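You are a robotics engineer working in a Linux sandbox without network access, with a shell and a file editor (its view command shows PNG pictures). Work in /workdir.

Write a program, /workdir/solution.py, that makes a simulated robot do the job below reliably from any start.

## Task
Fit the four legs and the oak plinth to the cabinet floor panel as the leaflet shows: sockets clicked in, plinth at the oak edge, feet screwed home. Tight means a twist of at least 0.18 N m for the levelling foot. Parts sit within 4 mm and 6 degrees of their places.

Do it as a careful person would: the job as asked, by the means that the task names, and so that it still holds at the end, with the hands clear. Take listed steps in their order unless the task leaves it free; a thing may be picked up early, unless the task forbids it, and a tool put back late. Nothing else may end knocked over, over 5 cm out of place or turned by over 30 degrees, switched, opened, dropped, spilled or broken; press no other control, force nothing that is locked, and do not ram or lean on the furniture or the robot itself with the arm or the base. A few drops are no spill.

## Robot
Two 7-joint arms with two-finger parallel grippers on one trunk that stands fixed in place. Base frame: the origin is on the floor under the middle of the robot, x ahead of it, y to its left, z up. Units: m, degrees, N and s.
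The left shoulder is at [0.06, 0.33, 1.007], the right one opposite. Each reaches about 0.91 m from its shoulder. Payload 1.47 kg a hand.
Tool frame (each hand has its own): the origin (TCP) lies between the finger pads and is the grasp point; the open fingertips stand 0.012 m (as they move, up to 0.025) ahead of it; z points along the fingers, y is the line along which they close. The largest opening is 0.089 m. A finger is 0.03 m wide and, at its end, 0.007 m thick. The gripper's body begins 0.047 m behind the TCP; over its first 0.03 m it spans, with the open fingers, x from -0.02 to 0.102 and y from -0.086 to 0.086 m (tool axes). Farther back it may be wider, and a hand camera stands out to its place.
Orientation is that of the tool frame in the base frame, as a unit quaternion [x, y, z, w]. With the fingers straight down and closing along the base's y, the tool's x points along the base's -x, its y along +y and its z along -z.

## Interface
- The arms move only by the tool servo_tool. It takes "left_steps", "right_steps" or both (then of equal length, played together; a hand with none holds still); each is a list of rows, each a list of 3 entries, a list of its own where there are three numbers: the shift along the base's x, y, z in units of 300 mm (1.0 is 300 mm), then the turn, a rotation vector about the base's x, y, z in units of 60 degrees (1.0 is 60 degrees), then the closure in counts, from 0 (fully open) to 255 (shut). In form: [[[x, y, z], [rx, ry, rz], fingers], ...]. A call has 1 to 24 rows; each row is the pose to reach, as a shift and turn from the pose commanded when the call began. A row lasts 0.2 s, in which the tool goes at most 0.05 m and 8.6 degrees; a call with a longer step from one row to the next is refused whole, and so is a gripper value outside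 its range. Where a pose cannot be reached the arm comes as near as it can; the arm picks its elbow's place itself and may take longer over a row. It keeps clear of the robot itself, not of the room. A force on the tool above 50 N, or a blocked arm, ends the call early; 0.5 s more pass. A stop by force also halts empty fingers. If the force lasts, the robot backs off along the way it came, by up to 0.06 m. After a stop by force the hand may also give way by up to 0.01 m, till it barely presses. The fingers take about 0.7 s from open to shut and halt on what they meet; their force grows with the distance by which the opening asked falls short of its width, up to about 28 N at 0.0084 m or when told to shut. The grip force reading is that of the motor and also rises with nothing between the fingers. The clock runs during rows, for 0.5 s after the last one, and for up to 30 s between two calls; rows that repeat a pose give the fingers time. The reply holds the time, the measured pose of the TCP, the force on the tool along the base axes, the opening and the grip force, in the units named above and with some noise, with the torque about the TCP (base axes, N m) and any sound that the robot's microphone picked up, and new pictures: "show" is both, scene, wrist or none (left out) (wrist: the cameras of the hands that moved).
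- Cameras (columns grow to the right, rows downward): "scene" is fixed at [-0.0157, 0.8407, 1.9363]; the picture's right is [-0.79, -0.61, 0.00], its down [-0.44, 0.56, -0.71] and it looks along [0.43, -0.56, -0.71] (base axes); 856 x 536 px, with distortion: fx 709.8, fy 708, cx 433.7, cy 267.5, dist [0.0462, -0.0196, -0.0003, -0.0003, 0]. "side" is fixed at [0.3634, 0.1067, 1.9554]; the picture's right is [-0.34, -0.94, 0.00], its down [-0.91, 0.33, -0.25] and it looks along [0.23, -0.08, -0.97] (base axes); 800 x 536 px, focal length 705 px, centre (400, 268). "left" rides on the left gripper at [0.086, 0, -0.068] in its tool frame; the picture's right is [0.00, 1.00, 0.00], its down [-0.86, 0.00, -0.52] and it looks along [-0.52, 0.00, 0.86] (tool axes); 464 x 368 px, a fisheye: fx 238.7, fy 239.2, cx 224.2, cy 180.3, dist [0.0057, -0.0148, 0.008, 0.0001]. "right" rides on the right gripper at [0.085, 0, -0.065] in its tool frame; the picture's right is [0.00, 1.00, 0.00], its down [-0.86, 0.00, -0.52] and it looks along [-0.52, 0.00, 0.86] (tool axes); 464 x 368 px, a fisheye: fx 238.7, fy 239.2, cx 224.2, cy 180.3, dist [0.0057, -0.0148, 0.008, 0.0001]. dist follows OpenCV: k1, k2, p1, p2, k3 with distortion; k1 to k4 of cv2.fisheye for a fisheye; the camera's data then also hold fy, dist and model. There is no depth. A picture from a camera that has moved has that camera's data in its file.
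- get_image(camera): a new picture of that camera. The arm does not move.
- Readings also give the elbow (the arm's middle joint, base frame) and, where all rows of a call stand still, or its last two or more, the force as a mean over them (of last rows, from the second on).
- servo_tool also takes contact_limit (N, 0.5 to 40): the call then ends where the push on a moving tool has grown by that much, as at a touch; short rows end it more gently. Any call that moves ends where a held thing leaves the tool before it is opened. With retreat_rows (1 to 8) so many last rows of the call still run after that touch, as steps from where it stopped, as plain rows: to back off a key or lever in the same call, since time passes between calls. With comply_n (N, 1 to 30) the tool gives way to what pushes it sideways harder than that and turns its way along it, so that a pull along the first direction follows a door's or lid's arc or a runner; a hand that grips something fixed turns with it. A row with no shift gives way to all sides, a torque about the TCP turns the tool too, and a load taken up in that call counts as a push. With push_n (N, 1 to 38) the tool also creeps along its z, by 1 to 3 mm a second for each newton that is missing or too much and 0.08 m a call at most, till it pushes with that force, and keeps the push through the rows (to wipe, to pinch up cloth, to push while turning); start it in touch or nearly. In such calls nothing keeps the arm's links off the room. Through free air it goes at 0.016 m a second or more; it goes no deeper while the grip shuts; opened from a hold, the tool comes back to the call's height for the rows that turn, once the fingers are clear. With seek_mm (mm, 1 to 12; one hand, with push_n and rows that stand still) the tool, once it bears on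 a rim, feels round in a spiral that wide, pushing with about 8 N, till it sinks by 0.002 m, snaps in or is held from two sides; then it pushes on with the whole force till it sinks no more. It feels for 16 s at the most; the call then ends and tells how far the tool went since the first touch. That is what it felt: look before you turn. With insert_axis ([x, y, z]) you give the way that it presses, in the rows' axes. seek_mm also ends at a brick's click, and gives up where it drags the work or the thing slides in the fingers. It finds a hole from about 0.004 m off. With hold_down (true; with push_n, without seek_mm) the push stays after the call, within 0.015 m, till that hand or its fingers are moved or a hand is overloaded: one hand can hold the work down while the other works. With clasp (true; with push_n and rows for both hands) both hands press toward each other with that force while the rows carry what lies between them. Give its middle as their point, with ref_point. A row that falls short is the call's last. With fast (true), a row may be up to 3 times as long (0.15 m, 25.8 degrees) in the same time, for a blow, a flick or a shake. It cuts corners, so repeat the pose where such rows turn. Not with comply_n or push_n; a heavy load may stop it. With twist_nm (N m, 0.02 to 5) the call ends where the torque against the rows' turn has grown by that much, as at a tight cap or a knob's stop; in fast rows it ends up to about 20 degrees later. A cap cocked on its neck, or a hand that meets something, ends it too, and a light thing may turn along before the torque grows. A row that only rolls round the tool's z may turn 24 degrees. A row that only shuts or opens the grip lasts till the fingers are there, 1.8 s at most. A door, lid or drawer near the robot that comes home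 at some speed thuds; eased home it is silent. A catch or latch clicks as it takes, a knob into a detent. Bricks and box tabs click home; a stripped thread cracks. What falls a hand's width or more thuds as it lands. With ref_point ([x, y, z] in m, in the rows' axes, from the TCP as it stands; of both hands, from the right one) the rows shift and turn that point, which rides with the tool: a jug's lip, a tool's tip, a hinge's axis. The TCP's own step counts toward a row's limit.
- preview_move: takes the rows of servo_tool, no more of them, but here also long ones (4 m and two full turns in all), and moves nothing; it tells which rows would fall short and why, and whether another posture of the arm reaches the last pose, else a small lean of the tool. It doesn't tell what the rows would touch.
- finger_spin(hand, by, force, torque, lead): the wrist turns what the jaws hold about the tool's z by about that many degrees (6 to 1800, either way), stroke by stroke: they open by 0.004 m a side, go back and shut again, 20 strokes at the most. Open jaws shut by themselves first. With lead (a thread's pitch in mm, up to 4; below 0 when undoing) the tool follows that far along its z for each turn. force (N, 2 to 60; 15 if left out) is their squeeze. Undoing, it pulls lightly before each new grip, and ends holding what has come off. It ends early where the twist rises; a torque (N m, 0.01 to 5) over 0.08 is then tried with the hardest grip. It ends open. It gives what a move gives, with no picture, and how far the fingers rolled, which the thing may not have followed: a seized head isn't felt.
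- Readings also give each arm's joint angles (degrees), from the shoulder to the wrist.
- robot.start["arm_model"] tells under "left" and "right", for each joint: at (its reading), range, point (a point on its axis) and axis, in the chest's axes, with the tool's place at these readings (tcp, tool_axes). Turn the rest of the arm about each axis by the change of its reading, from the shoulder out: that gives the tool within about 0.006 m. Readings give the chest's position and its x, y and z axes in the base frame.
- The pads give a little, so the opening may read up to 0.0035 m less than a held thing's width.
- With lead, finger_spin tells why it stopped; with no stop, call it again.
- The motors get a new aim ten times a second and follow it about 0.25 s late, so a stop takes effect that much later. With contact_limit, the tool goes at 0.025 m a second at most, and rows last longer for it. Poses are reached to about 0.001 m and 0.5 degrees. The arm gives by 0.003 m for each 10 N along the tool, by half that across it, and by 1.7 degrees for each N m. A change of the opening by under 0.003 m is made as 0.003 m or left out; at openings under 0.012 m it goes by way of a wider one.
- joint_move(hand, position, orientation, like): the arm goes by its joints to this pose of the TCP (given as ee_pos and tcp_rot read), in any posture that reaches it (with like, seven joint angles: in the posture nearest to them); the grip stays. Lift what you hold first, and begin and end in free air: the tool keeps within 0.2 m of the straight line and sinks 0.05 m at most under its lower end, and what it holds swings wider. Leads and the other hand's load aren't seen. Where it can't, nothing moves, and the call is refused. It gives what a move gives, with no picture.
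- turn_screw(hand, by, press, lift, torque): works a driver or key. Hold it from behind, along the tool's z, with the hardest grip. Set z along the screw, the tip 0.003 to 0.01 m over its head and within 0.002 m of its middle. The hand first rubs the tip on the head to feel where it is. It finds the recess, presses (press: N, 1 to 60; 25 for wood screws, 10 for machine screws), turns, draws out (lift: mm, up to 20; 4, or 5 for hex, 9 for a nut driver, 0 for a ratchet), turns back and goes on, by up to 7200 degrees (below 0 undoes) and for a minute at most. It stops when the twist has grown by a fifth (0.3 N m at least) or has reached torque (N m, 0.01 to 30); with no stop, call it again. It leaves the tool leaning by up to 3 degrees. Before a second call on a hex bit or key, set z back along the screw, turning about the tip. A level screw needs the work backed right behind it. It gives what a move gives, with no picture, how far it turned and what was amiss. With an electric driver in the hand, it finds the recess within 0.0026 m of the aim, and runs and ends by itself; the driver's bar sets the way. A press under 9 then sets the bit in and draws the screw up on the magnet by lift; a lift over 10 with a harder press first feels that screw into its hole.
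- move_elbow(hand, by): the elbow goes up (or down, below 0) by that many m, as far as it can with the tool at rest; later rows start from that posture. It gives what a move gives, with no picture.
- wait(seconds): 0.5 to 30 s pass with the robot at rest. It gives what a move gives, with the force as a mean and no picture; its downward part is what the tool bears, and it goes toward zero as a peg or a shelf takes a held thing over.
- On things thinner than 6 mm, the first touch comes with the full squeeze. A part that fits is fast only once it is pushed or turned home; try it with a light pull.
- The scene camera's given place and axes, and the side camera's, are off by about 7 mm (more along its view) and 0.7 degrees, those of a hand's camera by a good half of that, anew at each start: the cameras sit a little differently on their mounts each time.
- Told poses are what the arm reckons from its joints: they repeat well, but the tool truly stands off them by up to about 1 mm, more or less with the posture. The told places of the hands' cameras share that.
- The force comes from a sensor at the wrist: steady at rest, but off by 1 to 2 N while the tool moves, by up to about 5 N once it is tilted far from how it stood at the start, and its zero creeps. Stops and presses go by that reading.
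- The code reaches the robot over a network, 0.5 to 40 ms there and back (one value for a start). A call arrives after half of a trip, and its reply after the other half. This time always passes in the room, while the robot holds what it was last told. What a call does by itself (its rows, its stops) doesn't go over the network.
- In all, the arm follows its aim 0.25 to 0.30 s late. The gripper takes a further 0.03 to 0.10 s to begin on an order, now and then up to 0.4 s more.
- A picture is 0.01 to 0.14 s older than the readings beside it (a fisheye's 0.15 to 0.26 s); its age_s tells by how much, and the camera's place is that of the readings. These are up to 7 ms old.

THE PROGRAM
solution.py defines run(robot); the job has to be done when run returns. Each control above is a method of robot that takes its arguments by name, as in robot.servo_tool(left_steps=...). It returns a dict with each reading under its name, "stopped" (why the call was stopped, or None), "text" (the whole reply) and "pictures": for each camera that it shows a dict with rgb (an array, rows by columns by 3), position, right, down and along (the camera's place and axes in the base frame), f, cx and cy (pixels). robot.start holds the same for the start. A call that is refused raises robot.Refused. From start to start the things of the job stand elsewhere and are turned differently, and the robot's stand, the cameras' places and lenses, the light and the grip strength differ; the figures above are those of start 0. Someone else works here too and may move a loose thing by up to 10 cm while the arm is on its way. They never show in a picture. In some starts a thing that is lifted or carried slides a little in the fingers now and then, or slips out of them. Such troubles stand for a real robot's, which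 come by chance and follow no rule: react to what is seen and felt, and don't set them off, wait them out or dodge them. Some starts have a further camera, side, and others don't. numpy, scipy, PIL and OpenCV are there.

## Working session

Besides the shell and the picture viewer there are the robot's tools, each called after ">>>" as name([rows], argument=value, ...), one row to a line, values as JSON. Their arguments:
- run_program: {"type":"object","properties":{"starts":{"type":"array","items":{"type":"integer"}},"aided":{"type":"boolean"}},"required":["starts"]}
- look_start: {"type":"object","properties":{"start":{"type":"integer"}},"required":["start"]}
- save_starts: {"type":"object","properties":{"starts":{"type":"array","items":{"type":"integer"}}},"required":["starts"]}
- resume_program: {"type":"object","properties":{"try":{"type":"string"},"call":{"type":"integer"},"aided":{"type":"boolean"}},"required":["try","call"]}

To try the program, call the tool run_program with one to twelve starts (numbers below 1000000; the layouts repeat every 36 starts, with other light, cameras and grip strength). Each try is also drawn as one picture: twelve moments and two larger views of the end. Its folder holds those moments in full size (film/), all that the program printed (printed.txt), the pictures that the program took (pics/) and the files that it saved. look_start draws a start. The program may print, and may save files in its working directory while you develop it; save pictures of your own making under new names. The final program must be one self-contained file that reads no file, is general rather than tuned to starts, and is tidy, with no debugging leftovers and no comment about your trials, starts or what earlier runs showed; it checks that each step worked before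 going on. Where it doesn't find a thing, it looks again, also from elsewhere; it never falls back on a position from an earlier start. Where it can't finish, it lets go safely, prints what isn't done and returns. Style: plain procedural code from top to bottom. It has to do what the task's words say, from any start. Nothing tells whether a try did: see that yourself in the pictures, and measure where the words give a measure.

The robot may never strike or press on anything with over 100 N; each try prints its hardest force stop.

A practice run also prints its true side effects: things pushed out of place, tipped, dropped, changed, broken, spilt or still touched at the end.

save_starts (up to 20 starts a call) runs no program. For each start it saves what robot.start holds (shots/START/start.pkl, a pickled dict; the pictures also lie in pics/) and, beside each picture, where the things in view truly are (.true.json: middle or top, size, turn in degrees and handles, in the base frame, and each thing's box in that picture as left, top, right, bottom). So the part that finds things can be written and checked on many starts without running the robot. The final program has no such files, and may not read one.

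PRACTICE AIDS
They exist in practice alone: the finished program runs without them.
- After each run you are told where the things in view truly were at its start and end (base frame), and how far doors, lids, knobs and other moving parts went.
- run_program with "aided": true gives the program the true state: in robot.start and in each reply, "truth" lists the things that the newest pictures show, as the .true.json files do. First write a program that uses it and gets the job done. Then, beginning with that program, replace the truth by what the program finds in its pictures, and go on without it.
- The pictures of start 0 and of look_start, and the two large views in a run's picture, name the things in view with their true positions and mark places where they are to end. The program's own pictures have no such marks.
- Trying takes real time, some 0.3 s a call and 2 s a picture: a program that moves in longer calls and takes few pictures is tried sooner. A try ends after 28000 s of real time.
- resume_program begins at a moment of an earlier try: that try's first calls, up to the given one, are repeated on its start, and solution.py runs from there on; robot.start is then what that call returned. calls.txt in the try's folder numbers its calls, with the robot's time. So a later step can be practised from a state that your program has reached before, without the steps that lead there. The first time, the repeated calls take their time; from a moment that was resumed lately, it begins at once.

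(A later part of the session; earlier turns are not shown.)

```bash
cd /workdir && cat dev/p1_geometry.py dev/p0_dev.py dev/p2_motion.py
```

```text
"""Fit sockets, tubes, plinth and levelling feet to the cabinet floor panel, in the leaflet's order."""
from itertools import permutations, product

import cv2
import numpy as np
from scipy import ndimage
from scipy.optimize import least_squares
from scipy.spatial import ConvexHull
from scipy.spatial.transform import Rotation

UP = np.array([0.0, 0.0, 1.0])
HANDS = ("left", "right")
SIDE = {"left": 1, "right": -1}
OTHER = {"left": "right", "right": "left"}

# The parts, in metres. Round ones are stacks of (radius, bottom, top) along their own axis.
SHAPES = {
    "socket": [(0.007, 0.0, 0.012), (0.0267, 0.012, 0.0165), (0.0205, 0.0165, 0.040)],
    "tube": [(0.0137, 0.0, 0.0015), (0.015, 0.0015, 0.076), (0.012, 0.076, 0.089), (0.0098, 0.089, 0.093)],
    "foot": [(0.0175, 0.0, 0.022), (0.0265, 0.022, 0.034)],
}
GRIP_WIDTH = {"socket": 0.041, "tube": 0.030, "foot": 0.053, "plinth": 0.016}
GRIP_HEIGHT = {"socket": 0.047, "tube": 0.062, "foot": 0.031, "plinth": 0.050}
SEAT = {"socket": -0.012, "tube": 0.006, "foot": 0.093}
FOOT_HOME = 0.085
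LEAD_IN = {"socket": 0.012, "tube": 0.022, "foot": 0.006, "plinth": 0.059}
RISE = {"socket": 0.075, "tube": 0.070, "foot": 0.060, "plinth": 0.090}
LOOK_FROM = {"socket": 0.030, "tube": 0.062, "foot": 0.036, "plinth": 0.065}
WANTED = {"socket": 4, "tube": 4, "plinth": 1, "foot": 4}
PLAY = 0.020  # the fingers open this much wider than what they take
ENOUGH_TWIST = 0.33
TRAVEL_HEIGHT = 0.22
TRAY_HEIGHT = 0.018
STAND_HEIGHT = 0.008

# Where the hands look from, round by round: how far ahead and aside of the shoulder, how far swung and how far tilted.
LOOKOUTS = [((0.53, 0.06, 0, 33), (0.53, -0.20, 0, 22)), ((0.55, 0.17, -35, 30), (0.58, -0.08, 40, 33)),
            ((0.52, -0.04, 0, 8), (0.60, -0.26, -25, 40))]

# The panel's frame: origin on its top face, x away from the oak edge.
PANEL_HALF = np.array([0.122, 0.150])
PANEL_THICK = 0.018
OAK_EDGE = 0.018
HOLES = np.array([[-0.060, 0.095, 0.0], [-0.060, -0.095, 0.0], [0.064, 0.095, 0.0], [0.064, -0.095, 0.0]])
HOLE_RADIUS = 0.0073
WORK_PLACE = np.array([0.63, -0.015])  # with the panel here, both hands reach every leg

# The plinth's frame: origin in the middle of the board's lower edge, x towards the rings.
BOARD_HALF = np.array([0.008, 0.150, 0.040])
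RING_AHEAD = 0.041
RING_HEIGHTS = (0.040, 0.051)
RING_RADII = (0.016, 0.0205)

# For parts that have fallen: how they look and rest, and how they are pinched to be stood up
# (the point, the width there, and how far short of it the TCP may stay).
MIDDLE = {"socket": 0.020, "tube": 0.0465, "foot": 0.017, "plinth": 0.040}
TONE = {"socket": "black", "tube": "grey", "foot": "black", "plinth": "wooden"}
RESTING_LEANS = {"socket": (0, 31, 104, 180), "tube": (0, 90, 180), "foot": (0, 68, 90, 180)}
PINCHES = {"socket": [(UP * 0.014, 0.053, 0.016), (UP * 0.034, 0.041, 0.020)],
           "tube": [(UP * z, 0.030, 0.024) for z in (0.045, 0.062, 0.025)],
           "foot": [(UP * 0.028, 0.053, 0.016), (UP * 0.004, 0.035, 0.020)],
           "plinth": [([RING_AHEAD, y, 0.0455], 0.041, 0.012) for y in HOLES[:2, 1]]}
TILTS = range(-45, 81, 5)

state = {}


class Trouble(Exception):
    """A step did not work; the message says what was seen or felt."""


class OutOfReach(Trouble):
    """An arm could not follow its path, though nothing was in its way."""


# ---------------------------------------------------------------- geometry

def unit(v):
    return v / (np.linalg.norm(v, axis=-1, keepdims=True) + 1e-12)


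def turn_about(axis, degrees):
    return Rotation.from_rotvec(np.asarray(axis, float) * degrees, degrees=True).as_matrix()


def heading(v):
    return np.degrees(np.arctan2(v[1], v[0]))


def wrap(degrees):
    return (degrees + 180.0) % 360.0 - 180.0


def stance_at(point, azimuth, tilt=0.0, roll=0.0):
    """A stance is a hand's pose: x, y, z of the TCP, the side its camera is on, how far it points to that side
    (the tilt) and how far to the left of it (the roll)."""
    return np.array([*point, azimuth, tilt, roll], float)


def axes_of(stance):
    (ca, ct, cr), (sa, st, sr) = np.cos(np.radians(stance[3:])), np.sin(np.radians(stance[3:]))
    ahead, left, up = np.array([[ca, sa, 0.0], [-sa * cr, ca * cr, sr], [sa * sr, -ca * sr, cr]])
    return np.column_stack([ct * ahead + st * up, -left, st * ahead - ct * up])


def stance_of(hand, position, axes):
    ahead = bearing(hand, position)
    azimuth = ahead + wrap(heading(axes[:, 1]) + 90.0 - ahead)
    level = stance_at(position, azimuth, 0.0, -np.degrees(np.arcsin(axes[2, 1])))
    along = axes[:, 2] @ axes_of(level)
    return stance_at(position, azimuth, np.degrees(np.arctan2(along[0], along[2])), level[5])


def shifted(stance, shift):
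    return stance + [*shift, 0.0, 0.0, 0.0]


def raised(stance, height):
    return shifted(stance, UP * height)


def drawn_off(stance, distance):
    """Up from a stance; where the hand is rolled, up along its fingers."""
    return shifted(stance, -distance * axes_of(stance * [1, 1, 1, 1, 0, 1])[:, 2])


def thing(kind, place, axes=None):
    return {"kind": kind, "place": np.array(place, float), "axes": np.eye(3) if axes is None else axes}


def to_world(item, points):
    return np.asarray(points, float) @ item["axes"].T + item["place"]


def to_local(item, points):
    return (np.asarray(points, float) - item["place"]) @ item["axes"]


def middle_of(part):
    return to_world(part, UP * MIDDLE[part["kind"]])


def lying(kind, middle, axes):
    return thing(kind, middle - axes[:, 2] * MIDDLE[kind], axes)


def lean_of(part):
    return np.degrees(np.arccos(np.clip(part["axes"][2, 2], -1, 1)))


def in_hand(part, position, axes):
    """A part's pose in the frame of a hand."""
    return thing(part["kind"], (part["place"] - position) @ axes, axes.T @ part["axes"])


def out_of_hand(part, position, axes):
    return thing(part["kind"], position + axes @ part["place"], axes @ part["axes"])


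def carried(stance, before, after):
    """A stance, moved along with a thing that has shifted and turned on the table."""
    turn = wrap(heading(after["axes"][:, 0]) - heading(before["axes"][:, 0]))
    return stance_at(to_world(after, to_local(before, stance[:3])), stance[3] + turn, *stance[4:])


def shoulder(hand):
    return np.array(state["robot"].start["arm_model"][hand]["point"][0]) + state["last"]["chest position"]


def bearing(hand, point):
    return heading(point - shoulder(hand))


def wrist_point(hand, stance):
    """Where the wrist is, from the shoulder."""
    along = axes_of(stance)[:, 2]
    flange = stance[:3] - 0.247 * along - shoulder(hand)
    forearm = unit(unit(flange) - 0.45 * UP)
    return flange - 0.076 * unit(forearm - (forearm @ along) * along)


def spare_reach(hand, stance):
    return 0.648 - np.linalg.norm(wrist_point(hand, stance))


def wrist_bend(hand, stance):
    """About how far the tool points below the line of the forearm; the wrist may flip where this is nought."""
    wrist, along = wrist_point(hand, stance), axes_of(stance)[:, 2]
    span = np.linalg.norm(wrist)
    sag = np.arccos(np.clip((span ** 2 + 0.351 ** 2 - 0.298 ** 2) / (2 * span * 0.351), -1, 1)) - np.arcsin(wrist[2] / span)
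    return 77.2 - np.degrees(sag + np.arctan2(along @ unit(wrist * [1, 1, 0]), -along[2]))


def hand_boxes(opening):
    """The hand as boxes in the tool frame: rows of x0, x1, y0, y1, z0, z1."""
    half = opening / 2
    tip = -0.030 + np.sqrt(0.055 ** 2 - (half - 0.009) ** 2)
    finger = [(-0.016, 0.016, half, half + 0.008, tip - 0.020, tip),
              (-0.016, 0.016, half, half + 0.014, tip - 0.040, tip - 0.020),
              (-0.016, 0.016, half, half + 0.024, tip - 0.054, tip - 0.040),
              (-0.018, 0.018, half, half + 0.034, tip - 0.070, tip - 0.054),
              (-0.018, 0.018, half, half + 0.042, -0.100, tip - 0.070)]
    body = [(-0.022, 0.022, -0.053, 0.053, -0.075, -0.047), (-0.030, 0.030, -0.053, 0.053, -0.110, -0.075),
            (-0.040, 0.040, -0.056, 0.056, -0.290, -0.110), (-0.056, -0.033, -0.023, 0.023, -0.122, -0.078),
            (0.070, 0.102, -0.016, 0.016, -0.100, -0.053), (0.040, 0.082, -0.006, 0.006, -0.150, -0.095)]
    mirrored = [(a, b, -d, -c, e, f) for a, b, c, d, e, f in finger]
    return np.array(finger + mirrored + body)


def hand_points(opening):
    key = round(float(opening), 3)
    if key not in state["hand points"]:
        clouds = []
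        for box in hand_boxes(key):
            lines = [np.linspace(a, b, int(np.ceil((b - a) / 0.012)) + 1) for a, b in box.reshape(3, 2)]
            grid = np.stack(np.meshgrid(*lines, indexing="ij"), -1).reshape(-1, 3)
            clouds.append(grid[((grid == box[0::2]) | (grid == box[1::2])).any(1)])
        state["hand points"][key] = np.vstack(clouds)
    return state["hand points"][key]


def outside(excess):
    """Signed distance to a solid, from how far the points exceed each of its half sizes."""
    return np.linalg.norm(np.maximum(excess, 0), axis=-1) + np.minimum(excess.max(-1), 0)


def distance_to(item, points):
    local = to_local(item, points)
    if item["kind"] in SHAPES:
        radial = np.hypot(local[:, 0], local[:, 1])
        return np.min([outside(np.column_stack([radial - r, np.abs(local[:, 2] - (a + b) / 2) - (b - a) / 2]))
                       for r, a, b in SHAPES[item["kind"]]], axis=0)
    if item["kind"] == "panel":
        return outside(np.abs(local + UP * PANEL_THICK / 2) - [*PANEL_HALF, PANEL_THICK / 2])
    if item["kind"] == "plinth":
        board = outside(np.abs(local - UP * BOARD_HALF[2]) - BOARD_HALF)
        local[:, 1] = np.abs(local[:, 1])
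        ring = outside(np.abs(local - [0.034, HOLES[0, 1], np.mean(RING_HEIGHTS)]) - [0.028, 0.021, 0.006])
        return np.minimum(board, ring)
    return outside(np.abs(local) - item["half"])


def top_of(item):
    return item["place"][2] + {"socket": 0.05, "tube": 0.10, "foot": 0.05, "plinth": 0.10}.get(item["kind"], 0.02)


def clearance(stance, opening, obstacles):
    """The least distance, up to 0.03 m, of a hand from the table and the obstacles; less is needed from flat ones."""
    points = hand_points(opening) @ axes_of(stance).T + stance[:3]
    least = min(0.03, 2.5 * (points[:, 2].min() - state["table"]))
    for item in obstacles:
        near = points[points[:, 2] < top_of(item) + 0.03]
        if item["kind"] in SHAPES:
            near = near[np.abs(near[:, :2] - item["place"][:2]).max(1) < 0.13]
        if len(near):
            least = min(least, distance_to(item, near).min() * (1.0 if item["kind"] in WANTED else 2.5))
    return least


def hands_gap(stance_a, opening_a, stance_b, opening_b):
    points = (hand_points(opening_a) @ axes_of(stance_a).T + stance_a[:3] - stance_b[:3]) @ axes_of(stance_b)
    points = points[np.linalg.norm(points, axis=1) < 0.25]
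    boxes = hand_boxes(opening_b)
    middle, half = (boxes[:, 1::2] + boxes[:, 0::2]) / 2, (boxes[:, 1::2] - boxes[:, 0::2]) / 2
    return outside(np.abs(points[:, None] - middle) - half).min()


import pickle, time, os, sys
np.set_printoptions(precision=4, suppress=True, linewidth=220)
DEV = {"n": 0, "calls": 0, "log": open("log.txt", "w"), "truth": [], "stop": 99}
NAMES = {"leg socket": "socket", "leg tube": "tube", "levelling foot": "foot", "oak plinth": "plinth", "cabinet floor panel": "panel"}
HALF = {"socket": 0.020, "tube": 0.0465, "foot": 0.017, "panel": -0.009, "plinth": 0.04}


def log(*a):
    print(*a, file=DEV["log"], flush=True)


def trace(rows, options):
    r = state["last"]
    DEV["calls"] += 1
    extra = [l[:90] for l in r["text"].split("\n") if not l.startswith(("time", "left_", "right_", "chest", "left joints allow", "right joints allow", "truth", "stopped"))]
    options = " ".join("%s=%s" % (k[:4], v) for k, v in options.items() if k != "insert_axis") if isinstance(options, dict) else options
    for h in rows:
        log("  #%d t=%.1f %s n=%d" % (DEV["calls"], r["time"], h[0].upper(), len(rows[h])), "[%.4f %.4f %.4f %.1f %.1f %.1f]" % tuple(here(h)), "F", r[h + "_wrist_force"], "Tz", r[h + "_ft_torque"][2], "w", r[h + "_grip_width"], "g", r[h + "_grip_force"], options or "", "STOP " + r["stopped"].replace("stopped in ", "").replace("the force on the tool changed by as much as was asked", "touch").split("; the commanded")[0] if r["stopped"] else "", extra or "", "q", " ".join("%.0f" % a for a in r[h + "_joint angles"]))


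def true_thing(t):
    kind = NAMES.get(t["name"], t["name"])
    axes = turn_about(UP, t["yaw"] + 90 if kind == "plinth" else wrap(2 * (t["yaw"] + 90)) / 2 if kind == "panel" else 0)
    return dict(thing(kind, np.array(t["centre"]) - UP * HALF.get(kind, 0) - (0.028 * axes[:, 0] if kind == "plinth" else 0), axes), tilt=t["tilt"], centre=np.array(t["centre"]))


def keep(view, reply):
    DEV["calls"] += 2
    DEV["n"] += 1
    hand, tag = view["hand"], sys._getframe(2).f_code.co_name
    tag = {"look_over_table": "survey", "look_round": "round" if state["cameras set"] else "cal", "look_for_part": "part"}.get(tag, tag)
    pic = dict(view, tcp=state["last"][hand + "_ee_pos"], quat=state["last"][hand + "_tcp_rot"], width=view["opening"], truth=reply.get("truth") or [], tag=tag, world={k: state.get(k) for k in ("panel", "loose", "fitted", "held", "table", "mount", "white")})
    pickle.dump(pic, open("v_%03d_%s_%s.pkl" % (DEV["n"], hand[0], tag), "wb"))
    log("  #%d picture %d %s %s" % (DEV["calls"], DEV["n"], hand, tag))
    now = [true_thing(t) for t in pic["truth"]]
    DEV["truth"] = now + (DEV["truth"] if tag in ("survey", "cal", "look_closer") else [])
    for t in now:
        if t["tilt"] > 5 and t["kind"] in HALF:
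            log("TILTED", t["kind"], t["centre"], t["tilt"])
    if view["load"]:
        for t in now:
            if t["kind"] == view["load"]["kind"] and np.linalg.norm(t["place"] - view["load"]["place"]) < 0.04:
                log("INHAND", t["kind"], np.round(1000 * (t["place"] - view["load"]["place"]), 1), t["tilt"])


def report(what, item, good, share):
    c = [t for t in DEV["truth"] if t["kind"] == item["kind"]]
    t = min(c, key=lambda t: np.linalg.norm(t["place"] - item["place"])) if c else None
    log("SEEN", what, item["kind"], item["place"], "%.1f" % heading(item["axes"][:, 0]), good, "%.2f" % share, *(["err", np.round(1000 * (item["place"] - t["place"]), 1), "%.1f" % wrap(heading(item["axes"][:, 0]) - heading(t["axes"][:, 0]))] if t and what not in ("guess", "stray") else []))
    if what in ("guess", "stray") and c:
        centre = to_world(item, [0.028 * (item["kind"] == "plinth"), 0, HALF[item["kind"]]])
        t = min(c, key=lambda t: np.linalg.norm(t["centre"] - centre))
        log("  STRAYERR", what, np.round(1000 * (centre - t["centre"]), 1), "lean %.0f/%d" % (lean_of(item), t["tilt"]))


def checkpoint(tag):
    log("CHECKPOINT", tag, DEV["calls"])
    pickle.dump({k: v for k, v in state.items() if k not in ("robot", "last", "hand points")}, open("state_%s_%d.pkl" % (tag, DEV["calls"]), "wb"))


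def resumed():
    if RESUME:
        state.update(pickle.loads(RESUME))
    return bool(RESUME)


# ---------------------------------------------------------------- moving

def reading(hand, name):
    return np.array(state["last"][f"{hand}_{name}"])


def pose(hand):
    return reading(hand, "ee_pos"), Rotation.from_quat(reading(hand, "tcp_rot")).as_matrix()


def here(hand):
    return stance_of(hand, *pose(hand))


def rows_for(hand, stances):
    position, axes = pose(hand)
    return [[((s[:3] - position) / 0.3).tolist(),
             (Rotation.from_matrix(axes_of(s) @ axes.T).as_rotvec(degrees=True) / 60.0).tolist(),
             state["fingers"][hand]] for s in stances]


def still_rows(hand, count):
    return [[[0.0] * 3, [0.0] * 3, state["fingers"][hand]]] * count


def play(rows, **options):
    """Run rows, given by hand; returns why they stopped, or None."""
    state["last"] = state["robot"].servo_tool(**{f"{hand}_steps": r for hand, r in rows.items()}, **options)
    trace(rows, options)  # DEV
    state["snapped"] |= "snap" in state["last"]["text"].partition("heard")[2]
    for hand, part in state["held"].items():
        if part and reading(hand, "grip_width") < part["width"] - 0.007:
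            state["held"][hand], state["last at"][part["kind"]] = None, reading(hand, "ee_pos")
            raise Trouble(f"the {part['kind']} slipped out of the {hand} hand")
    return state["last"]["stopped"]


def path(start, goals, step):
    stances = []
    for goal in goals:
        change = goal - start
        if np.abs(change * [1000, 1000, 1000, 1, 1, 1]).max() < 3 and goal is not goals[-1]:
            continue
        count = int(np.ceil(max(np.linalg.norm(change[:3]) / step, np.abs(change[3:]).sum() / 8.2, 1.0)))
        stances += [start + change * k / count for k in range(1, count + 1)] + [goal]
        start = goal
    return stances[:-1]


def move(hand, *goals, step=0.045, opening=None):
    """Go through free air by way of the goals."""
    if opening is not None:
        state["fingers"][hand] = closure(opening)
    stances = path(here(hand), goals, step)
    for k in range(0, len(stances), 23):
        end = stances[k:k + 23][-1]
        stopped = play({hand: rows_for(hand, stances[k:k + 23])})
        if not stopped and np.linalg.norm(here(hand)[:3] - end[:3]) > 0.003:
            stopped = play({hand: still_rows(hand, 1)})
        error = here(hand) - end
        if stopped:
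            raise Trouble(f"the {hand} hand was stopped: {stopped}")
        if np.linalg.norm(error[:3]) > 0.015 or np.linalg.norm(wrap(error[3:])) > 4.0:
            raise OutOfReach(f"the {hand} hand fell short of its way")


def settle(hand, goal):
    """Take out what is left of a move's error."""
    for _ in range(2):
        if np.linalg.norm(here(hand)[:3] - goal[:3]) > 0.0008:
            play({hand: rows_for(hand, path(here(hand), [goal], 0.01) + [goal])})


def feel(hand, goal, limit=5.0):
    """Go slowly to the goal; returns whether a touch stopped the hand short of it."""
    stopped = play({hand: rows_for(hand, path(here(hand), [goal], 0.01)[:24])}, contact_limit=limit)
    return np.linalg.norm(here(hand)[:3] - goal[:3]) > (0.003 if stopped else 0.010)


def press(hand, force, rows, **options):
    """Push down. The arm yields outwards under a load, so the push is aimed a little inwards."""
    inward = unit((shoulder(hand) - here(hand)[:3]) * [1, 1, 0])
    axis = -UP if "seek_mm" in options else unit(0.3 * inward - UP)
    play({hand: still_rows(hand, rows)}, push_n=force, insert_axis=axis.tolist(), **options)


def closure(opening):
    return int(np.clip(round(255 * (1 - opening / 0.0888)), 0, 255))


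def set_fingers(hand, opening):
    state["fingers"][hand] = closure(opening)
    play({hand: still_rows(hand, 1)})
    return reading(hand, "grip_width")


def within_reach(hand, stance):
    """The stance, drawn in towards the shoulder as far as need be."""
    inward = unit((shoulder(hand) - stance[:3]) * [1, 1, 0])
    for _ in range(40):
        if spare_reach(hand, stance) > 0.008:
            break
        stance = shifted(stance, 0.005 * inward)
    return stance


def aloft(hand, stance):
    return within_reach(hand, raised(stance, max(0.0, state["table"] + TRAVEL_HEIGHT - stance[2])))


def parking(hand):
    place = shoulder(hand) + [0.52, 0.10 * SIDE[hand], 0.0]
    return stance_at(place, bearing(hand, place))


def lift_elbow(hand):
    """Bring the elbow back on top if it has swung aside, so that the shoulder stays in the middle of its range."""
    aside = np.cross(unit(wrist_point(hand, here(hand)) * [1, 1, 0]), UP) @ (reading(hand, "elbow") - shoulder(hand))
    if abs(aside) > 0.11:
        state["last"] = state["robot"].move_elbow(hand=hand, by=0.3)
        trace({hand: []}, "elbow %.2f" % aside)  # DEV


def unfold(hand):
    """Go by the joints to the parking place, with the elbow up and the wrist in the middle of its range."""
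    goal = parking(hand)
    state["last"] = state["robot"].joint_move(
        hand=hand, position=goal[:3].tolist(), orientation=Rotation.from_matrix(axes_of(goal)).as_quat().tolist(),
        like=[-goal[3], 10, 0, 95, 0, 85, 0])
    trace({hand: []}, "joint_move")  # DEV


def cross(hand, goal, opening=None):
    """Go over everything on the table to the goal. An arm that has wound itself up on the way is unfolded."""
    try:
        move(hand, aloft(hand, here(hand)), aloft(hand, goal), goal, opening=opening)
        lift_elbow(hand)
        if -60 < reading(hand, "joint angles")[0] < 110:
            return
        move(hand, aloft(hand, goal))
    except OutOfReach:
        if here(hand)[2] < state["table"] + TRAVEL_HEIGHT - 0.03:
            raise
    log("JOINT LIMIT")  # DEV
    unfold(hand)
    move(hand, aloft(hand, goal), goal)


def can_visit(hand, *goals):
    """Whether the arm can go over the table to each of the goals in turn."""
    park(OTHER[hand])
    stops = [here(hand), aloft(hand, here(hand))] + [s for goal in goals for s in (aloft(hand, goal), goal, aloft(hand, goal))]
    stances = [a + (b - a) * k / 3 for a, b in zip(stops, stops[1:-1]) for k in (1, 2, 3)]
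    reply = state["robot"].preview_move(**{f"{hand}_steps": rows_for(hand, stances)})
    DEV["calls"] += 1; log("PREVIEW", hand, *goals, reply["text"])  # DEV
    return "fall short" not in reply["text"]


def park(hand):
    if np.linalg.norm(here(hand)[:3] - parking(hand)[:3]) > 0.02:
        cross(hand, parking(hand))


def travel(hand, goal, opening=None):
    park(OTHER[hand])
    cross(hand, goal, opening)
```

```bash
cd /workdir && cat dev/p3a_pictures.py dev/p3c_fallen.py
```

```text
# ---------------------------------------------------------------- reading pictures

def project(view, points, mount=None):
    """Pixels of points in a hand's picture, with the camera's mount put right."""
    mount = state["mount"][view["hand"]] if mount is None else mount
    told = np.column_stack([view["right"], view["down"], view["along"]])
    local = ((points - view["position"]) @ told - mount[:3]) @ Rotation.from_rotvec(mount[3:]).as_matrix()
    radial = np.hypot(local[..., 0], local[..., 1]) + 1e-12
    angle = np.minimum(np.arctan2(radial, local[..., 2]), 1.5)
    bent = angle * np.polyval([*view["dist"][::-1], 1.0], angle ** 2)
    return local[..., :2] * (bent / radial)[..., None] * [view["f"], view["fy"]] + [view["cx"], view["cy"]]


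def sample(image, pixels, beyond=0.0):
    return ndimage.map_coordinates(image, [pixels[..., 1], pixels[..., 0]], order=1, cval=beyond)


def ramp(values, low, high):
    return np.clip((values - low) / (high - low), 0.0, 1.0)


def whitest(views):
    """The colour that white has in these pictures."""
    colours = np.vstack([view["rgb"][:int(view["cy"] + 0.5 * view["fy"])].reshape(-1, 3) for view in views])
    white = np.median(colours[colours[:, 2] >= np.percentile(colours[:, 2], 96)], axis=0) + 1.0
    return white / white.mean()


def tones(view):
    """Maps of a picture: how black, pale or green each pixel is, and a signal for each kind of edge."""
    if "tones" not in view:
        balanced = view["rgb"] / state["white"][view["hand"]]
        red, green, blue = np.moveaxis(ndimage.gaussian_filter(balanced, (0.6, 0.6, 0)), 2, 0)
        total = red + green + blue + 40.0
        warm, leafy = (red - blue) / total, ramp((green - red) / total, 0.025, 0.05)
        wood = np.percentile(total[warm >= min(0.08, warm.max())], 70)
        colourful = np.maximum(warm, 1.6 * (green - red) / total)
        view["tones"] = {
            "black": ramp(total / wood, 0.75, 0.50) * ramp(warm, 0.11, 0.06) * (1 - leafy),
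            "pale": ramp(total / wood, 0.30, 0.50) * ramp(warm, 0.07, 0.03) * (1 - leafy),
            "green": leafy,
            "wooden": ramp(warm, 0.02, 0.05),
            "thin": ramp(total / ndimage.grey_closing(total, 9), 0.9, 0.6),
            "white edge": 3.0 * blue / wood,
            "hole edge": -3.0 * blue / wood,
            "black edge": -3.0 * (np.sqrt(np.maximum(1.5 * green - 0.5 * blue, 0) / wood + 0.02) + colourful),
            "grey edge": -4.0 * colourful,
            "oak edge": 3.0 * red / wood,
        }
    return view["tones"]


def circle(radius, height, middle=(0.0, 0.0), count=40):
    angles = np.arange(count + 1) * 2 * np.pi / count
    return np.column_stack([middle[0] + radius * np.cos(angles), middle[1] + radius * np.sin(angles), 0 * angles + height])


def box_corners(low, high):
    return np.array([(x, y, z) for x in (low[0], high[0]) for y in (low[1], high[1]) for z in (low[2], high[2])])


def lumps(item):
    """A thing as clouds of points whose hulls make it up."""
    if item["kind"] in SHAPES:
        clouds = [np.vstack([circle(r, a), circle(r, b)]) for r, a, b in SHAPES[item["kind"]]]
    elif item["kind"] == "plinth":
        thick, long, high = BOARD_HALF
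        clouds = [box_corners((-thick, y, 0), (thick, y + long / 6, 2 * high)) for y in np.arange(-6, 6) * long / 6]
        for y in (HOLES[0, 1], HOLES[1, 1]):
            rims = np.stack([circle(r, z, (RING_AHEAD, y), 20) for r in RING_RADII for z in RING_HEIGHTS], axis=1)
            clouds += [rims[k:k + 2].reshape(-1, 3) for k in range(20)]
            clouds.append(box_corners((thick, y - 0.017, RING_HEIGHTS[0] - 0.012), (0.023, y + 0.017, RING_HEIGHTS[1] + 0.012)))
    else:
        clouds = [box_corners((x, y, -PANEL_THICK), (x + PANEL_HALF[0], y + PANEL_HALF[1], 0))
                  for x in (-PANEL_HALF[0], 0) for y in (-PANEL_HALF[1], 0)]
    return [to_world(item, cloud) for cloud in clouds]


def paint(view, clouds):
    """A mask of the clouds' hulls, three times as fine as the picture."""
    mask = np.zeros(3 * np.array(view["rgb"].shape[:2]), np.uint8)
    for cloud in clouds:
        hull = cv2.convexHull(np.round(16 * (3 * project(view, cloud) + 1)).astype(np.int32))
        cv2.fillConvexPoly(mask, hull, 1, shift=4)
    return mask


def cover(view, things):
    """The mask of what the things, the hand itself and its load hide in a picture."""
    if "own" not in view:
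        position, axes = view["tool"]
        fingers = [box_corners(b[0::2], b[1::2]) @ axes.T + position for b in hand_boxes(view["opening"])[:10]]
        own = cv2.dilate(paint(view, fingers + (lumps(view["load"]) if view["load"] else [])), np.ones((31, 31), np.uint8))
        rows, columns = np.indices(own.shape) / 3
        own[(rows > view["cy"] + 0.55 * view["fy"]) | (np.hypot(columns - view["cx"], rows - view["cy"]) > 1.02 * view["f"])] = 1
        view["own"] = own
    return view["own"] | paint(view, [cloud for item in things for cloud in lumps(item)])


def is_free(mask, pixels):
    return sample(mask, 3 * pixels + 1, beyond=1) == 0


def outlines(item, eye):
    """The lines that may bound a thing, in its own frame: pairs of an edge kind and points that run counter-clockwise."""
    eye, kind = to_local(item, eye), item["kind"]
    if kind in SHAPES:
        lines = []
        for r, a, b in SHAPES[kind][kind != "tube":]:
            lines += [circle(r, a), circle(r, b)]
            spread = np.degrees(np.arccos(min(r / np.hypot(*eye[:2]), 1.0)))
            for side in (1, -1):
                foot = r * turn_about(UP, heading(eye) + side * spread)[:, 0]
                lines.append(np.linspace(foot + UP * a, foot + UP * b, int((b - a) / 0.004) + 2)[::side])
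        return [("grey edge" if kind == "tube" else "black edge", line) for line in lines]
    if kind == "plinth":
        thick, long, high = BOARD_HALF
        lines = [("oak edge", np.linspace([s * thick, -s * long, 2 * high], [s * thick, s * long, 2 * high], 80)[3:-3])
                 for s in (1, -1) if s * eye[0] < thick]
        return lines + [("black edge", circle(r, z, (RING_AHEAD, y))[::way]) for y in HOLES[:2, 1]
                        for z in RING_HEIGHTS for r, way in zip(RING_RADII, (-1, 1))]
    (x, y), front = PANEL_HALF, OAK_EDGE - PANEL_HALF[0]
    corners = np.array([[front, y, 0], [front, -y, 0], [x, -y, 0], [x, y, 0], [front, y, 0]])
    lines = [("white edge", np.linspace(a, b, 40)[1:-1]) for k, (a, b) in enumerate(zip(corners, corners[1:]))
             if k == 0 or np.cross(b - a, eye - a)[2] > 0]
    for leg, hole in enumerate(HOLES):
        if ("socket", leg) in state["fitted"]:
            socket = thing("socket", hole + UP * SEAT["socket"])
            lines += [(edge, line + socket["place"]) for edge, line in outlines(socket, eye)]
        else:
            lines.append(("hole edge", circle(HOLE_RADIUS, 0.0, hole, 16)))
    return lines


def drop(signal, across):
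    profile = sample(signal, across, np.nan)
    return np.nan_to_num(profile[:, :-4] - profile[:, 4:])


def find_edges(view, item, others, reach):
    """Look for a thing's edges within some pixels of where they should be.

    Returns the outline's points in the thing's frame, their normals in the picture, the pixels at which an edge
    was found, and whether one was."""
    mask = cover(view, others + ([] if item["kind"] == "panel" else [item]))
    steps = np.arange(-reach - 1.0, reach + 1.1, 0.5)
    found = []
    for edge, line in outlines(item, view["position"]):
        pixels = project(view, to_world(item, line))
        normals = unit(np.gradient(pixels, axis=0))[:, ::-1] * [-1, 1]
        probes = (0.8, 2.0, 4.0) if edge in ("black edge", "grey edge", "oak edge") else (-3.0, 0.0, 4.0)
        seen = np.all([is_free(mask, pixels + probe * normals) for probe in probes], axis=0)
        line, pixels, normals = line[seen], pixels[seen], normals[seen]
        across = pixels[:, None] + steps[:, None] * normals[:, None]
        fall = drop(tones(view)[edge], across)
        if edge == "grey edge":
            fall += 0.4 * np.abs(drop(tones(view)["white edge"], across))
        best = np.argmax((fall * (1 - 0.5 * np.abs(steps[2:-2]) / reach))[:, 1:-1], axis=1) + 1
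        before, peak, after = (fall[np.arange(len(best)), best + k] for k in (-1, 0, 1))
        offset = steps[2:-2][best] + 0.25 * (after - before) / np.maximum(2 * peak - before - after, np.abs(after - before) + 1e-9)
        found.append((line, normals, pixels + offset[:, None] * normals, peak > 0.07))
    return [np.concatenate(column) for column in zip(*found)]


def displaced(item, change):
    """The thing, shifted by x, y, z and turned about the upright."""
    return dict(item, place=item["place"] + change[:3], axes=turn_about(UP, change[3]) @ item["axes"])


def misfit(view, item, edges, mount=None):
    points, normals, pixels, found = edges
    return ((project(view, to_world(item, points), mount) - pixels) * normals).sum(1)[found]


def refine(item, views, others, reaches=(6.0, 3.0, 2.0), height=False):
    """Fit a thing to its edges in the pictures; returns it, with the number of points that fit and their share."""
    free = np.array([1.0, 1.0, height, 0.0 if item["kind"] in SHAPES else 400.0]) * 0.001
    for reach in reaches:
        seats = fitted_parts(panel=item) if item["kind"] == "panel" else []
        edges = [find_edges(view, item, others + seats, reach) for view in views]

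        def residuals(change):
            moved = displaced(item, change[:4] * free)
            return np.concatenate([misfit(v, moved, e) - change[4] for v, e in zip(views, edges)] + [change * [0.1, 0.1, 0.1, 0.1, 3.0]])

        fit = least_squares(residuals, np.zeros(5), loss="cauchy", f_scale=reach / 4)
        item = displaced(item, fit.x[:4] * free)
    good = int((np.abs(fit.fun[:-5]) < 1.3).sum())
    return item, good, good / max(sum(len(e[0]) for e in edges), 1)


def fit_mounts(views):
    """Work out how the hands' cameras really sit, along with the panel's place, from several views of the panel."""
    for reach in (10.0, 6.0, 3.0, 2.0):
        panel = state["panel"]
        edges = [find_edges(view, panel, state["loose"] + fitted_parts(), reach) for view in views]
        before = np.concatenate([state["mount"][hand] for hand in HANDS])

        def residuals(values):
            mounts, moved = dict(zip(HANDS, values[:12].reshape(2, 6))), displaced(panel, values[12:16] * [1, 1, 1, 400])
            return np.concatenate([misfit(v, moved, e, mounts[v["hand"]]) - values[16] for v, e in zip(views, edges)] + [values[:12] * 100])

        fit = least_squares(residuals, np.r_[before, np.zeros(5)], loss="cauchy", f_scale=reach / 4, x_scale=0.001)
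        state["mount"] = dict(zip(HANDS, fit.x[:12].reshape(2, 6)))
        state["panel"] = displaced(panel, fit.x[12:16] * [1, 1, 1, 400])
    state["table"] = state["panel"]["place"][2] - PANEL_THICK
    return np.mean(np.abs(fit.fun) < 1.0)


def table_grid(step):
    """Points that span the part of the table within the arms' reach."""
    ahead = shoulder("left")[0]
    return np.stack(np.meshgrid(np.arange(0.36, 1.02, step) + ahead, np.arange(-0.68, 0.68, step), [0.0], indexing="ij"), -1)[:, :, 0]


def seen_as(views, tone, points, things=()):
    """For each picture: a tone at the points, and whether they are in plain view."""
    for view in views:
        pixels = project(view, points)
        yield sample(tones(view)[tone], pixels), is_free(cover(view, things), pixels)


def search_panel(views, heights):
    """Where the panel's white face fits the pictures best, as seen from above."""
    step, best = 0.006, (-np.inf, None)
    grid = table_grid(step)
    patch = np.stack(np.meshgrid(*[np.arange(-36, 37) * step] * 2, [0.0], indexing="ij"), -1)[:, :, 0]
    for height in heights:
        pale, seen = np.array(list(zip(*seen_as(views, "pale", grid + UP * height))))
        picture = (((2 * pale - 1) * seen).sum(0) / np.maximum(seen.sum(0), 1)).astype(np.float32)
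        for turn in range(-45, 46, 3):
            local = patch @ turn_about(UP, turn)
            gap = outside(np.abs(local[..., :2] - [OAK_EDGE / 2, 0]) - PANEL_HALF + [OAK_EDGE / 2, 0])
            inside, around = (gap < 0) * (1.0 + 2 * (gap > -0.03)), (gap > 0) & (gap < 0.02)
            score = cv2.filter2D(picture, -1, inside / inside.sum() - 0.5 * around / around.sum(), borderType=cv2.BORDER_CONSTANT)
            if score.max() > best[0]:
                best = (score.max(), thing("panel", grid.reshape(-1, 3)[score.argmax()] + UP * height, turn_about(UP, turn)))
    return best[1]


def search(views, tone, height, inside, around, things, least=0.45):
    """Places on the table, best first, where a pattern shows: the tone at the points inside and not at those around.

    The points are given along the line of sight, across it, and up from the height."""
    places = table_grid(0.004).reshape(-1, 3) + UP * height
    places = places[np.max([value * free for value, free in seen_as(views, tone, places[:, None] + inside[::9], things)], axis=(0, 2)) > 0.6]
    total, weight = np.zeros((2, len(places)))
    for view in views:
        away = unit((places - view["position"]) * [1, 1, 0])
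        points = places[:, None] + np.vstack([inside, around]) @ np.stack([away, np.cross(UP, away), 0 * away + UP], axis=1)
        value, free = next(seen_as([view], tone, points, things))
        groups = [(value[:, k] * free[:, k]).sum(1) / np.maximum(free[:, k].sum(1), 1) for k in (np.s_[:len(inside)], np.s_[len(inside):])]
        trust = np.minimum(free[:, :len(inside)].mean(1), free[:, len(inside):].mean(1)) ** 2 * (0.4 / np.linalg.norm(places - view["position"], axis=1)) ** 4
        total += trust * (groups[0] - groups[1])
        weight += trust
    score, peaks = total / (weight + 0.04), []
    while len(score) and score.max() > least and len(peaks) < 16:
        peaks.append(places[score.argmax()])
        if state.get("verbose"): print("   peak", tone, peaks[-1], score.max(), weight[score.argmax()])  # DEV
        score[np.linalg.norm(places - peaks[-1], axis=1) < 0.03] = 0.0
    return peaks


def search_round(views, kind, things):
    (wide, low, high), (top, _, height) = max(SHAPES[kind]), SHAPES[kind][-1]
    levels = np.linspace(low + 0.004, min(high, height), 6)
    inside = np.vstack([[0, 0, height], circle(0.75 * top, height, count=12), [[0, s * 0.6 * wide, z] for z in levels for s in (-1, 0, 1)]])
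    around = [[0, s * (wide + 0.006), z] for z in levels[::1 if kind == "tube" else 5] for s in (-1, 1)]
    around = np.vstack([around, circle(wide + 0.007, height, count=16)[[0, 1, 2, 14, 15]], circle(wide + 0.007, SHAPES[kind][kind == "socket"][1], count=16)[6:11]])
    base = state["table"] + (TRAY_HEIGHT + SEAT["socket"] if kind == "socket" else 0.0)
    parts = []
    for place in search(views, "pale" if kind == "tube" else "black", base, inside, around, things):
        green, free = np.array(list(zip(*seen_as(views, "green", circle(0.034, state["table"] + TRAY_HEIGHT, place)))))
        if kind == "tube" or (kind == "socket") == ((green * free).sum() > 0.3 * free.sum()):
            parts.append(thing(kind, place))
    return parts


def search_plinth(views, things):
    """The plinth is known by its two rings, the right way apart, with the oak board beside them."""
    level = np.mean(RING_HEIGHTS)
    band = circle(np.mean(RING_RADII), level, count=16)
    around = np.vstack([circle(0.006, level, count=8), circle(0.027, level, count=8)])
    plinths = []
    for some in [views] + [[view] for view in views]:
        for a, b in permutations(search(some, "thin", state["table"] + STAND_HEIGHT, band, around, things, 0.2), 2):
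            if abs(np.linalg.norm(a - b) - 2 * HOLES[0, 1]) < 0.012:
                axes = turn_about(UP, heading(a - b) - 90)
                plinths.append(thing("plinth", (a + b) / 2 - RING_AHEAD * axes[:, 0], axes))
    likely = sorted(plinths, key=lambda plinth: -agreement(plinth, views, things))[:3]
    return [plinth for plinth, _, _ in (refine(guess, views, []) for guess in likely) if agreement(plinth, views, things) > 0.68]




# ---------------------------------------------------------------- reading pictures of parts that lie anyhow

def edge_nearness(view):
    """For eight directions: how near each pixel is to an edge that runs that way."""
    if "nearness" not in view:
        colour = np.log(ndimage.gaussian_filter(view["rgb"] / state["white"][view["hand"]], (0.9, 0.9, 0)) + 15.0)
        colour = colour + 2.0 * (colour - colour.mean(2, keepdims=True))
        down, right = np.gradient(colour, axis=(0, 1))
        slopes = np.array([np.linalg.norm(np.cos(a) * down - np.sin(a) * right, axis=2) for a in np.arange(8) * np.pi / 8])
        slopes = np.maximum(slopes - np.roll(slopes, 4, axis=0), 0.0).astype(np.float32)
        view["nearness"] = np.mean([[cv2.dilate(slope / (slope + 0.04), np.ones((size, size))) for slope in slopes]
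                                    for size in (1, 3, 7, 15)], axis=0)
    return view["nearness"]


def note_grey(view):
    """A tube is as pale as the panel, but darker."""
    maps, panel = tones(view), paint(view, lumps(state["panel"]))[1::3, 1::3]
    white = np.median(np.r_[maps["white edge"][panel > 0], 0.1])
    maps["grey"] = maps["pale"] * ramp(maps["white edge"] * cv2.dilate(panel, np.ones((3, 3))) / white, 0.92, 0.76)


def ridges(kind):
    """Points along the edges of a part's hull, from its middle, with each edge's direction and its two faces' normals."""
    if kind == "plinth":
        corners, step = box_corners(-BOARD_HALF, BOARD_HALF), 0.025
    else:
        corners, step = np.vstack([circle(r, z - MIDDLE[kind], count=16)[1:] for r, *ends in SHAPES[kind] for z in ends]), 0.010
    hull, rows = ConvexHull(corners), []
    for face, neighbours in enumerate(hull.neighbors):
        for k, other in enumerate(neighbours):
            normals = hull.equations[[face, other], :3]
            if face < other and normals[0] @ normals[1] < 0.999:
                a, b = corners[np.delete(hull.simplices[face], k)]
                pieces = max(round(np.linalg.norm(b - a) / step), 1)
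                rows += [[a + (b - a) * (n + 0.5) / pieces, unit(b - a), *normals] for n in range(pieces)]
    return np.moveaxis(rows, 1, 0)


def innards(kind):
    """Points within a part, from its middle."""
    if kind == "plinth":
        return np.array([[0.0, y, z] for y in (-0.135, -0.055, 0.0, 0.055, 0.135) for z in (-0.028, 0.0, 0.028)])
    return np.vstack([circle(0.7 * r, z - MIDDLE[kind], count=4)[1:]
                      for r, a, b in SHAPES[kind] for z in np.arange(a + 0.003, b, 0.012)])


def pick(image, pixels, *layer):
    columns, rows = np.moveaxis(np.clip(np.round(pixels).astype(int), 0, np.array(image.shape[:-3:-1]) - 1), -1, 0)
    return image[(*layer, rows, columns)]


def likeness(kind, model, pictures, middles, axes):
    """How well each of many poses of a part agrees with the pictures' edges and tones; 1 at best."""
    (points, directions, left, right), inner = model
    on_edge, edge_weight, in_tone, tone_weight = np.zeros((4, len(middles)))
    for view, trust in pictures:
        sight = np.einsum("nji,nj->ni", axes, view["position"] - middles)[:, None] - points
        faces_seen = sum(np.einsum("nmi,mi->nm", sight, normals) > 0 for normals in (left, right))
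        which, ridge = np.nonzero(faces_seen > 0 if kind == "plinth" else faces_seen == 1)
        pieces = np.array([points[ridge], points[ridge] + 0.002 * directions[ridge]])
        pixels, onward = project(view, np.einsum("nij,knj->kni", axes[which], pieces) + middles[which])
        way = np.round(np.arctan2(*(onward - pixels).T[::-1]) * 8 / np.pi).astype(int) % 8
        weights = pick(trust, pixels) / np.bincount(which)[which]
        on_edge += np.bincount(which, weights * pick(edge_nearness(view), pixels, way))
        edge_weight += np.bincount(which, weights)
        pixels = project(view, np.einsum("nij,mj->nmi", axes, inner) + middles[:, None])
        in_tone += (pick(trust, pixels) * pick(tones(view)[TONE[kind]], pixels)).mean(1)
        tone_weight += pick(trust, pixels).mean(1)
    return on_edge / (edge_weight + 0.1) + 0.5 * (in_tone / (tone_weight + 0.1) - 1.0)


def trusted(views, near, known):
    """The views, each with a map of how far its pixels count for something near a place."""
    return [(view, np.pad(cover(view, known)[4:-3:3, 4:-3:3] == 0, 1) * (0.35 / np.linalg.norm(view["position"] - near)) ** 2)
            for view in views]


def agreement(part, views, known):
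    kind, middle = part["kind"], middle_of(part)
    return likeness(kind, (ridges(kind), innards(kind)), trusted(views, middle, known), middle[None], part["axes"][None])[0]


def unrest(kind, points, supports, middles, axes):
    """What speaks against a part's resting in each of many poses: it is sunk in, afloat or off balance."""
    points = np.einsum("nij,mj->nmi", axes, points) + middles[:, None]
    gaps = [distance_to(item, points.reshape(-1, 3)).reshape(points.shape[:2]) for item in supports]
    gap = np.min([points[..., 2] - state["table"], *gaps], axis=(0, 2))
    sunk = 0.15 * ramp(-gap, 0.003, 0.008)
    if kind == "plinth":
        return sunk
    leans = np.degrees(np.arccos(np.clip(axes[:, 2, 2:], -1, 1)))
    return sunk + 0.08 * ramp(gap, 0.002, 0.008) + 0.04 * ramp(np.abs(leans - RESTING_LEANS[kind]).min(1), 2.0, 12.0)


def right_way_round(plinth, pictures):
    """The board looks the same four ways round; the rings tell which it is."""
    def rings_seen(item):
        board, rings = lumps(item)[:12], lumps(item)[12:]
        total = -1000.0 * (lean_of(item) > 115 or np.vstack(rings)[:, 2].min() < state["table"] - 0.015)
        for view, trust in pictures:
            hidden = paint(view, board) * (to_local(item, view["position"])[0] < 0)
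            total += ((tones(view)["black"] - 0.4) * trust)[(paint(view, rings) > hidden)[1::3, 1::3]].sum()
        return total

    flips = [plinth["axes"] * signs for signs in ((1, 1, 1), (1, -1, -1), (-1, 1, -1), (-1, -1, 1))]
    return max((lying("plinth", middle_of(plinth), axes) for axes in flips), key=rings_seen)


def fit_anyhow(kind, views, near, spread, known):
    """The pose, within some way of a place, in which a part agrees best with the pictures, and how well it does.

    Many random poses are improved by random steps, and the worst of them are given up round by round."""
    model, pictures, random = (ridges(kind), innards(kind)), trusted(views, near, known), np.random.default_rng(len(views))
    many, stride = (3000, [0.008, 0.008, 0.008, 5, 3, 15]) if kind == "plinth" else (600, [0.008, 0.008, 0.008, 20, 0, 15])
    neighbours = [item for item in [*state["fixtures"].values(), *known] if distance_to(item, near[None])[0] < 0.08]
    supports = [state["panel"]] + (neighbours if kind in SHAPES else [])

    def poses(values):
        """From x, y, the gap under the part, its turn, pitch and lean."""
        axes = Rotation.from_euler("ZXY", values[:, 3:], degrees=True).as_matrix()
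        depth = (axes[:, 2] @ model[0][0].T).min(1)
        return np.column_stack([values[:, :2], state["table"] - 0.003 + np.abs(values[:, 2]) - depth]), axes

    def rate(values):
        astray = np.maximum(np.abs(values[:, :2] - near[:2]).max(1) - spread, 0.0)
        return likeness(kind, model, pictures, *poses(values)) - unrest(kind, model[0][0], supports, *poses(values)) - 2.0 * astray

    values = random.uniform(-1, 1, (8 * many, 6)) * [spread, spread, near[2] - state["table"] + 0.01, 180, stride[4], 180]
    values[:, :2] += near[:2]
    scores = np.concatenate([rate(batch) for batch in np.split(values, 8)])
    for kept in np.geomspace(many / 6, 2, 25).astype(int):
        values = values[np.argsort(-scores)[:kept]]
        steps = random.normal(size=(min(many // kept, 150), kept, 6)) * stride
        steps *= np.linspace(0, 1, len(steps))[:, None, None] * (random.random(steps.shape) < 0.6)
        tried = rate((values + steps).reshape(-1, 6)).reshape(-1, kept)
        values, scores = values + steps[tried.argmax(0), np.arange(kept)], tried.max(0)
    (middle,), (axes,) = poses(values[[scores.argmax()]])
    part = lying(kind, middle, axes)
    if kind == "plinth":
        return right_way_round(part, pictures), scores.max()
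    return lying(kind, middle, np.eye(3)) if lean_of(part) < 12 else part, scores.max()


def search_anyhow(kind, views, known):
    """Poses in which a part may lie, best first, each with how well it agrees with the pictures."""
    for view in views:
        note_grey(view)
    if kind == "plinth":
        near = state["last at"].get(kind, state["panel"]["place"])
        return [fit_anyhow(kind, views, np.r_[near[:2], state["table"] + 0.05], 0.2 if kind in state["last at"] else 0.5, known)]
    places = []
    for height in (0.016, 0.036, 0.10):
        peaks = search(views, TONE[kind], state["table"] + height, circle(0.008, 0, count=8), circle(0.055, 0, count=12), known)
        places += [peak for peak in peaks if all(np.linalg.norm(peak - place) > 0.035 for place in places)][:4]
    return sorted((fit_anyhow(kind, views, place, 0.03, known) for place in places), key=lambda fit: -fit[1])
```

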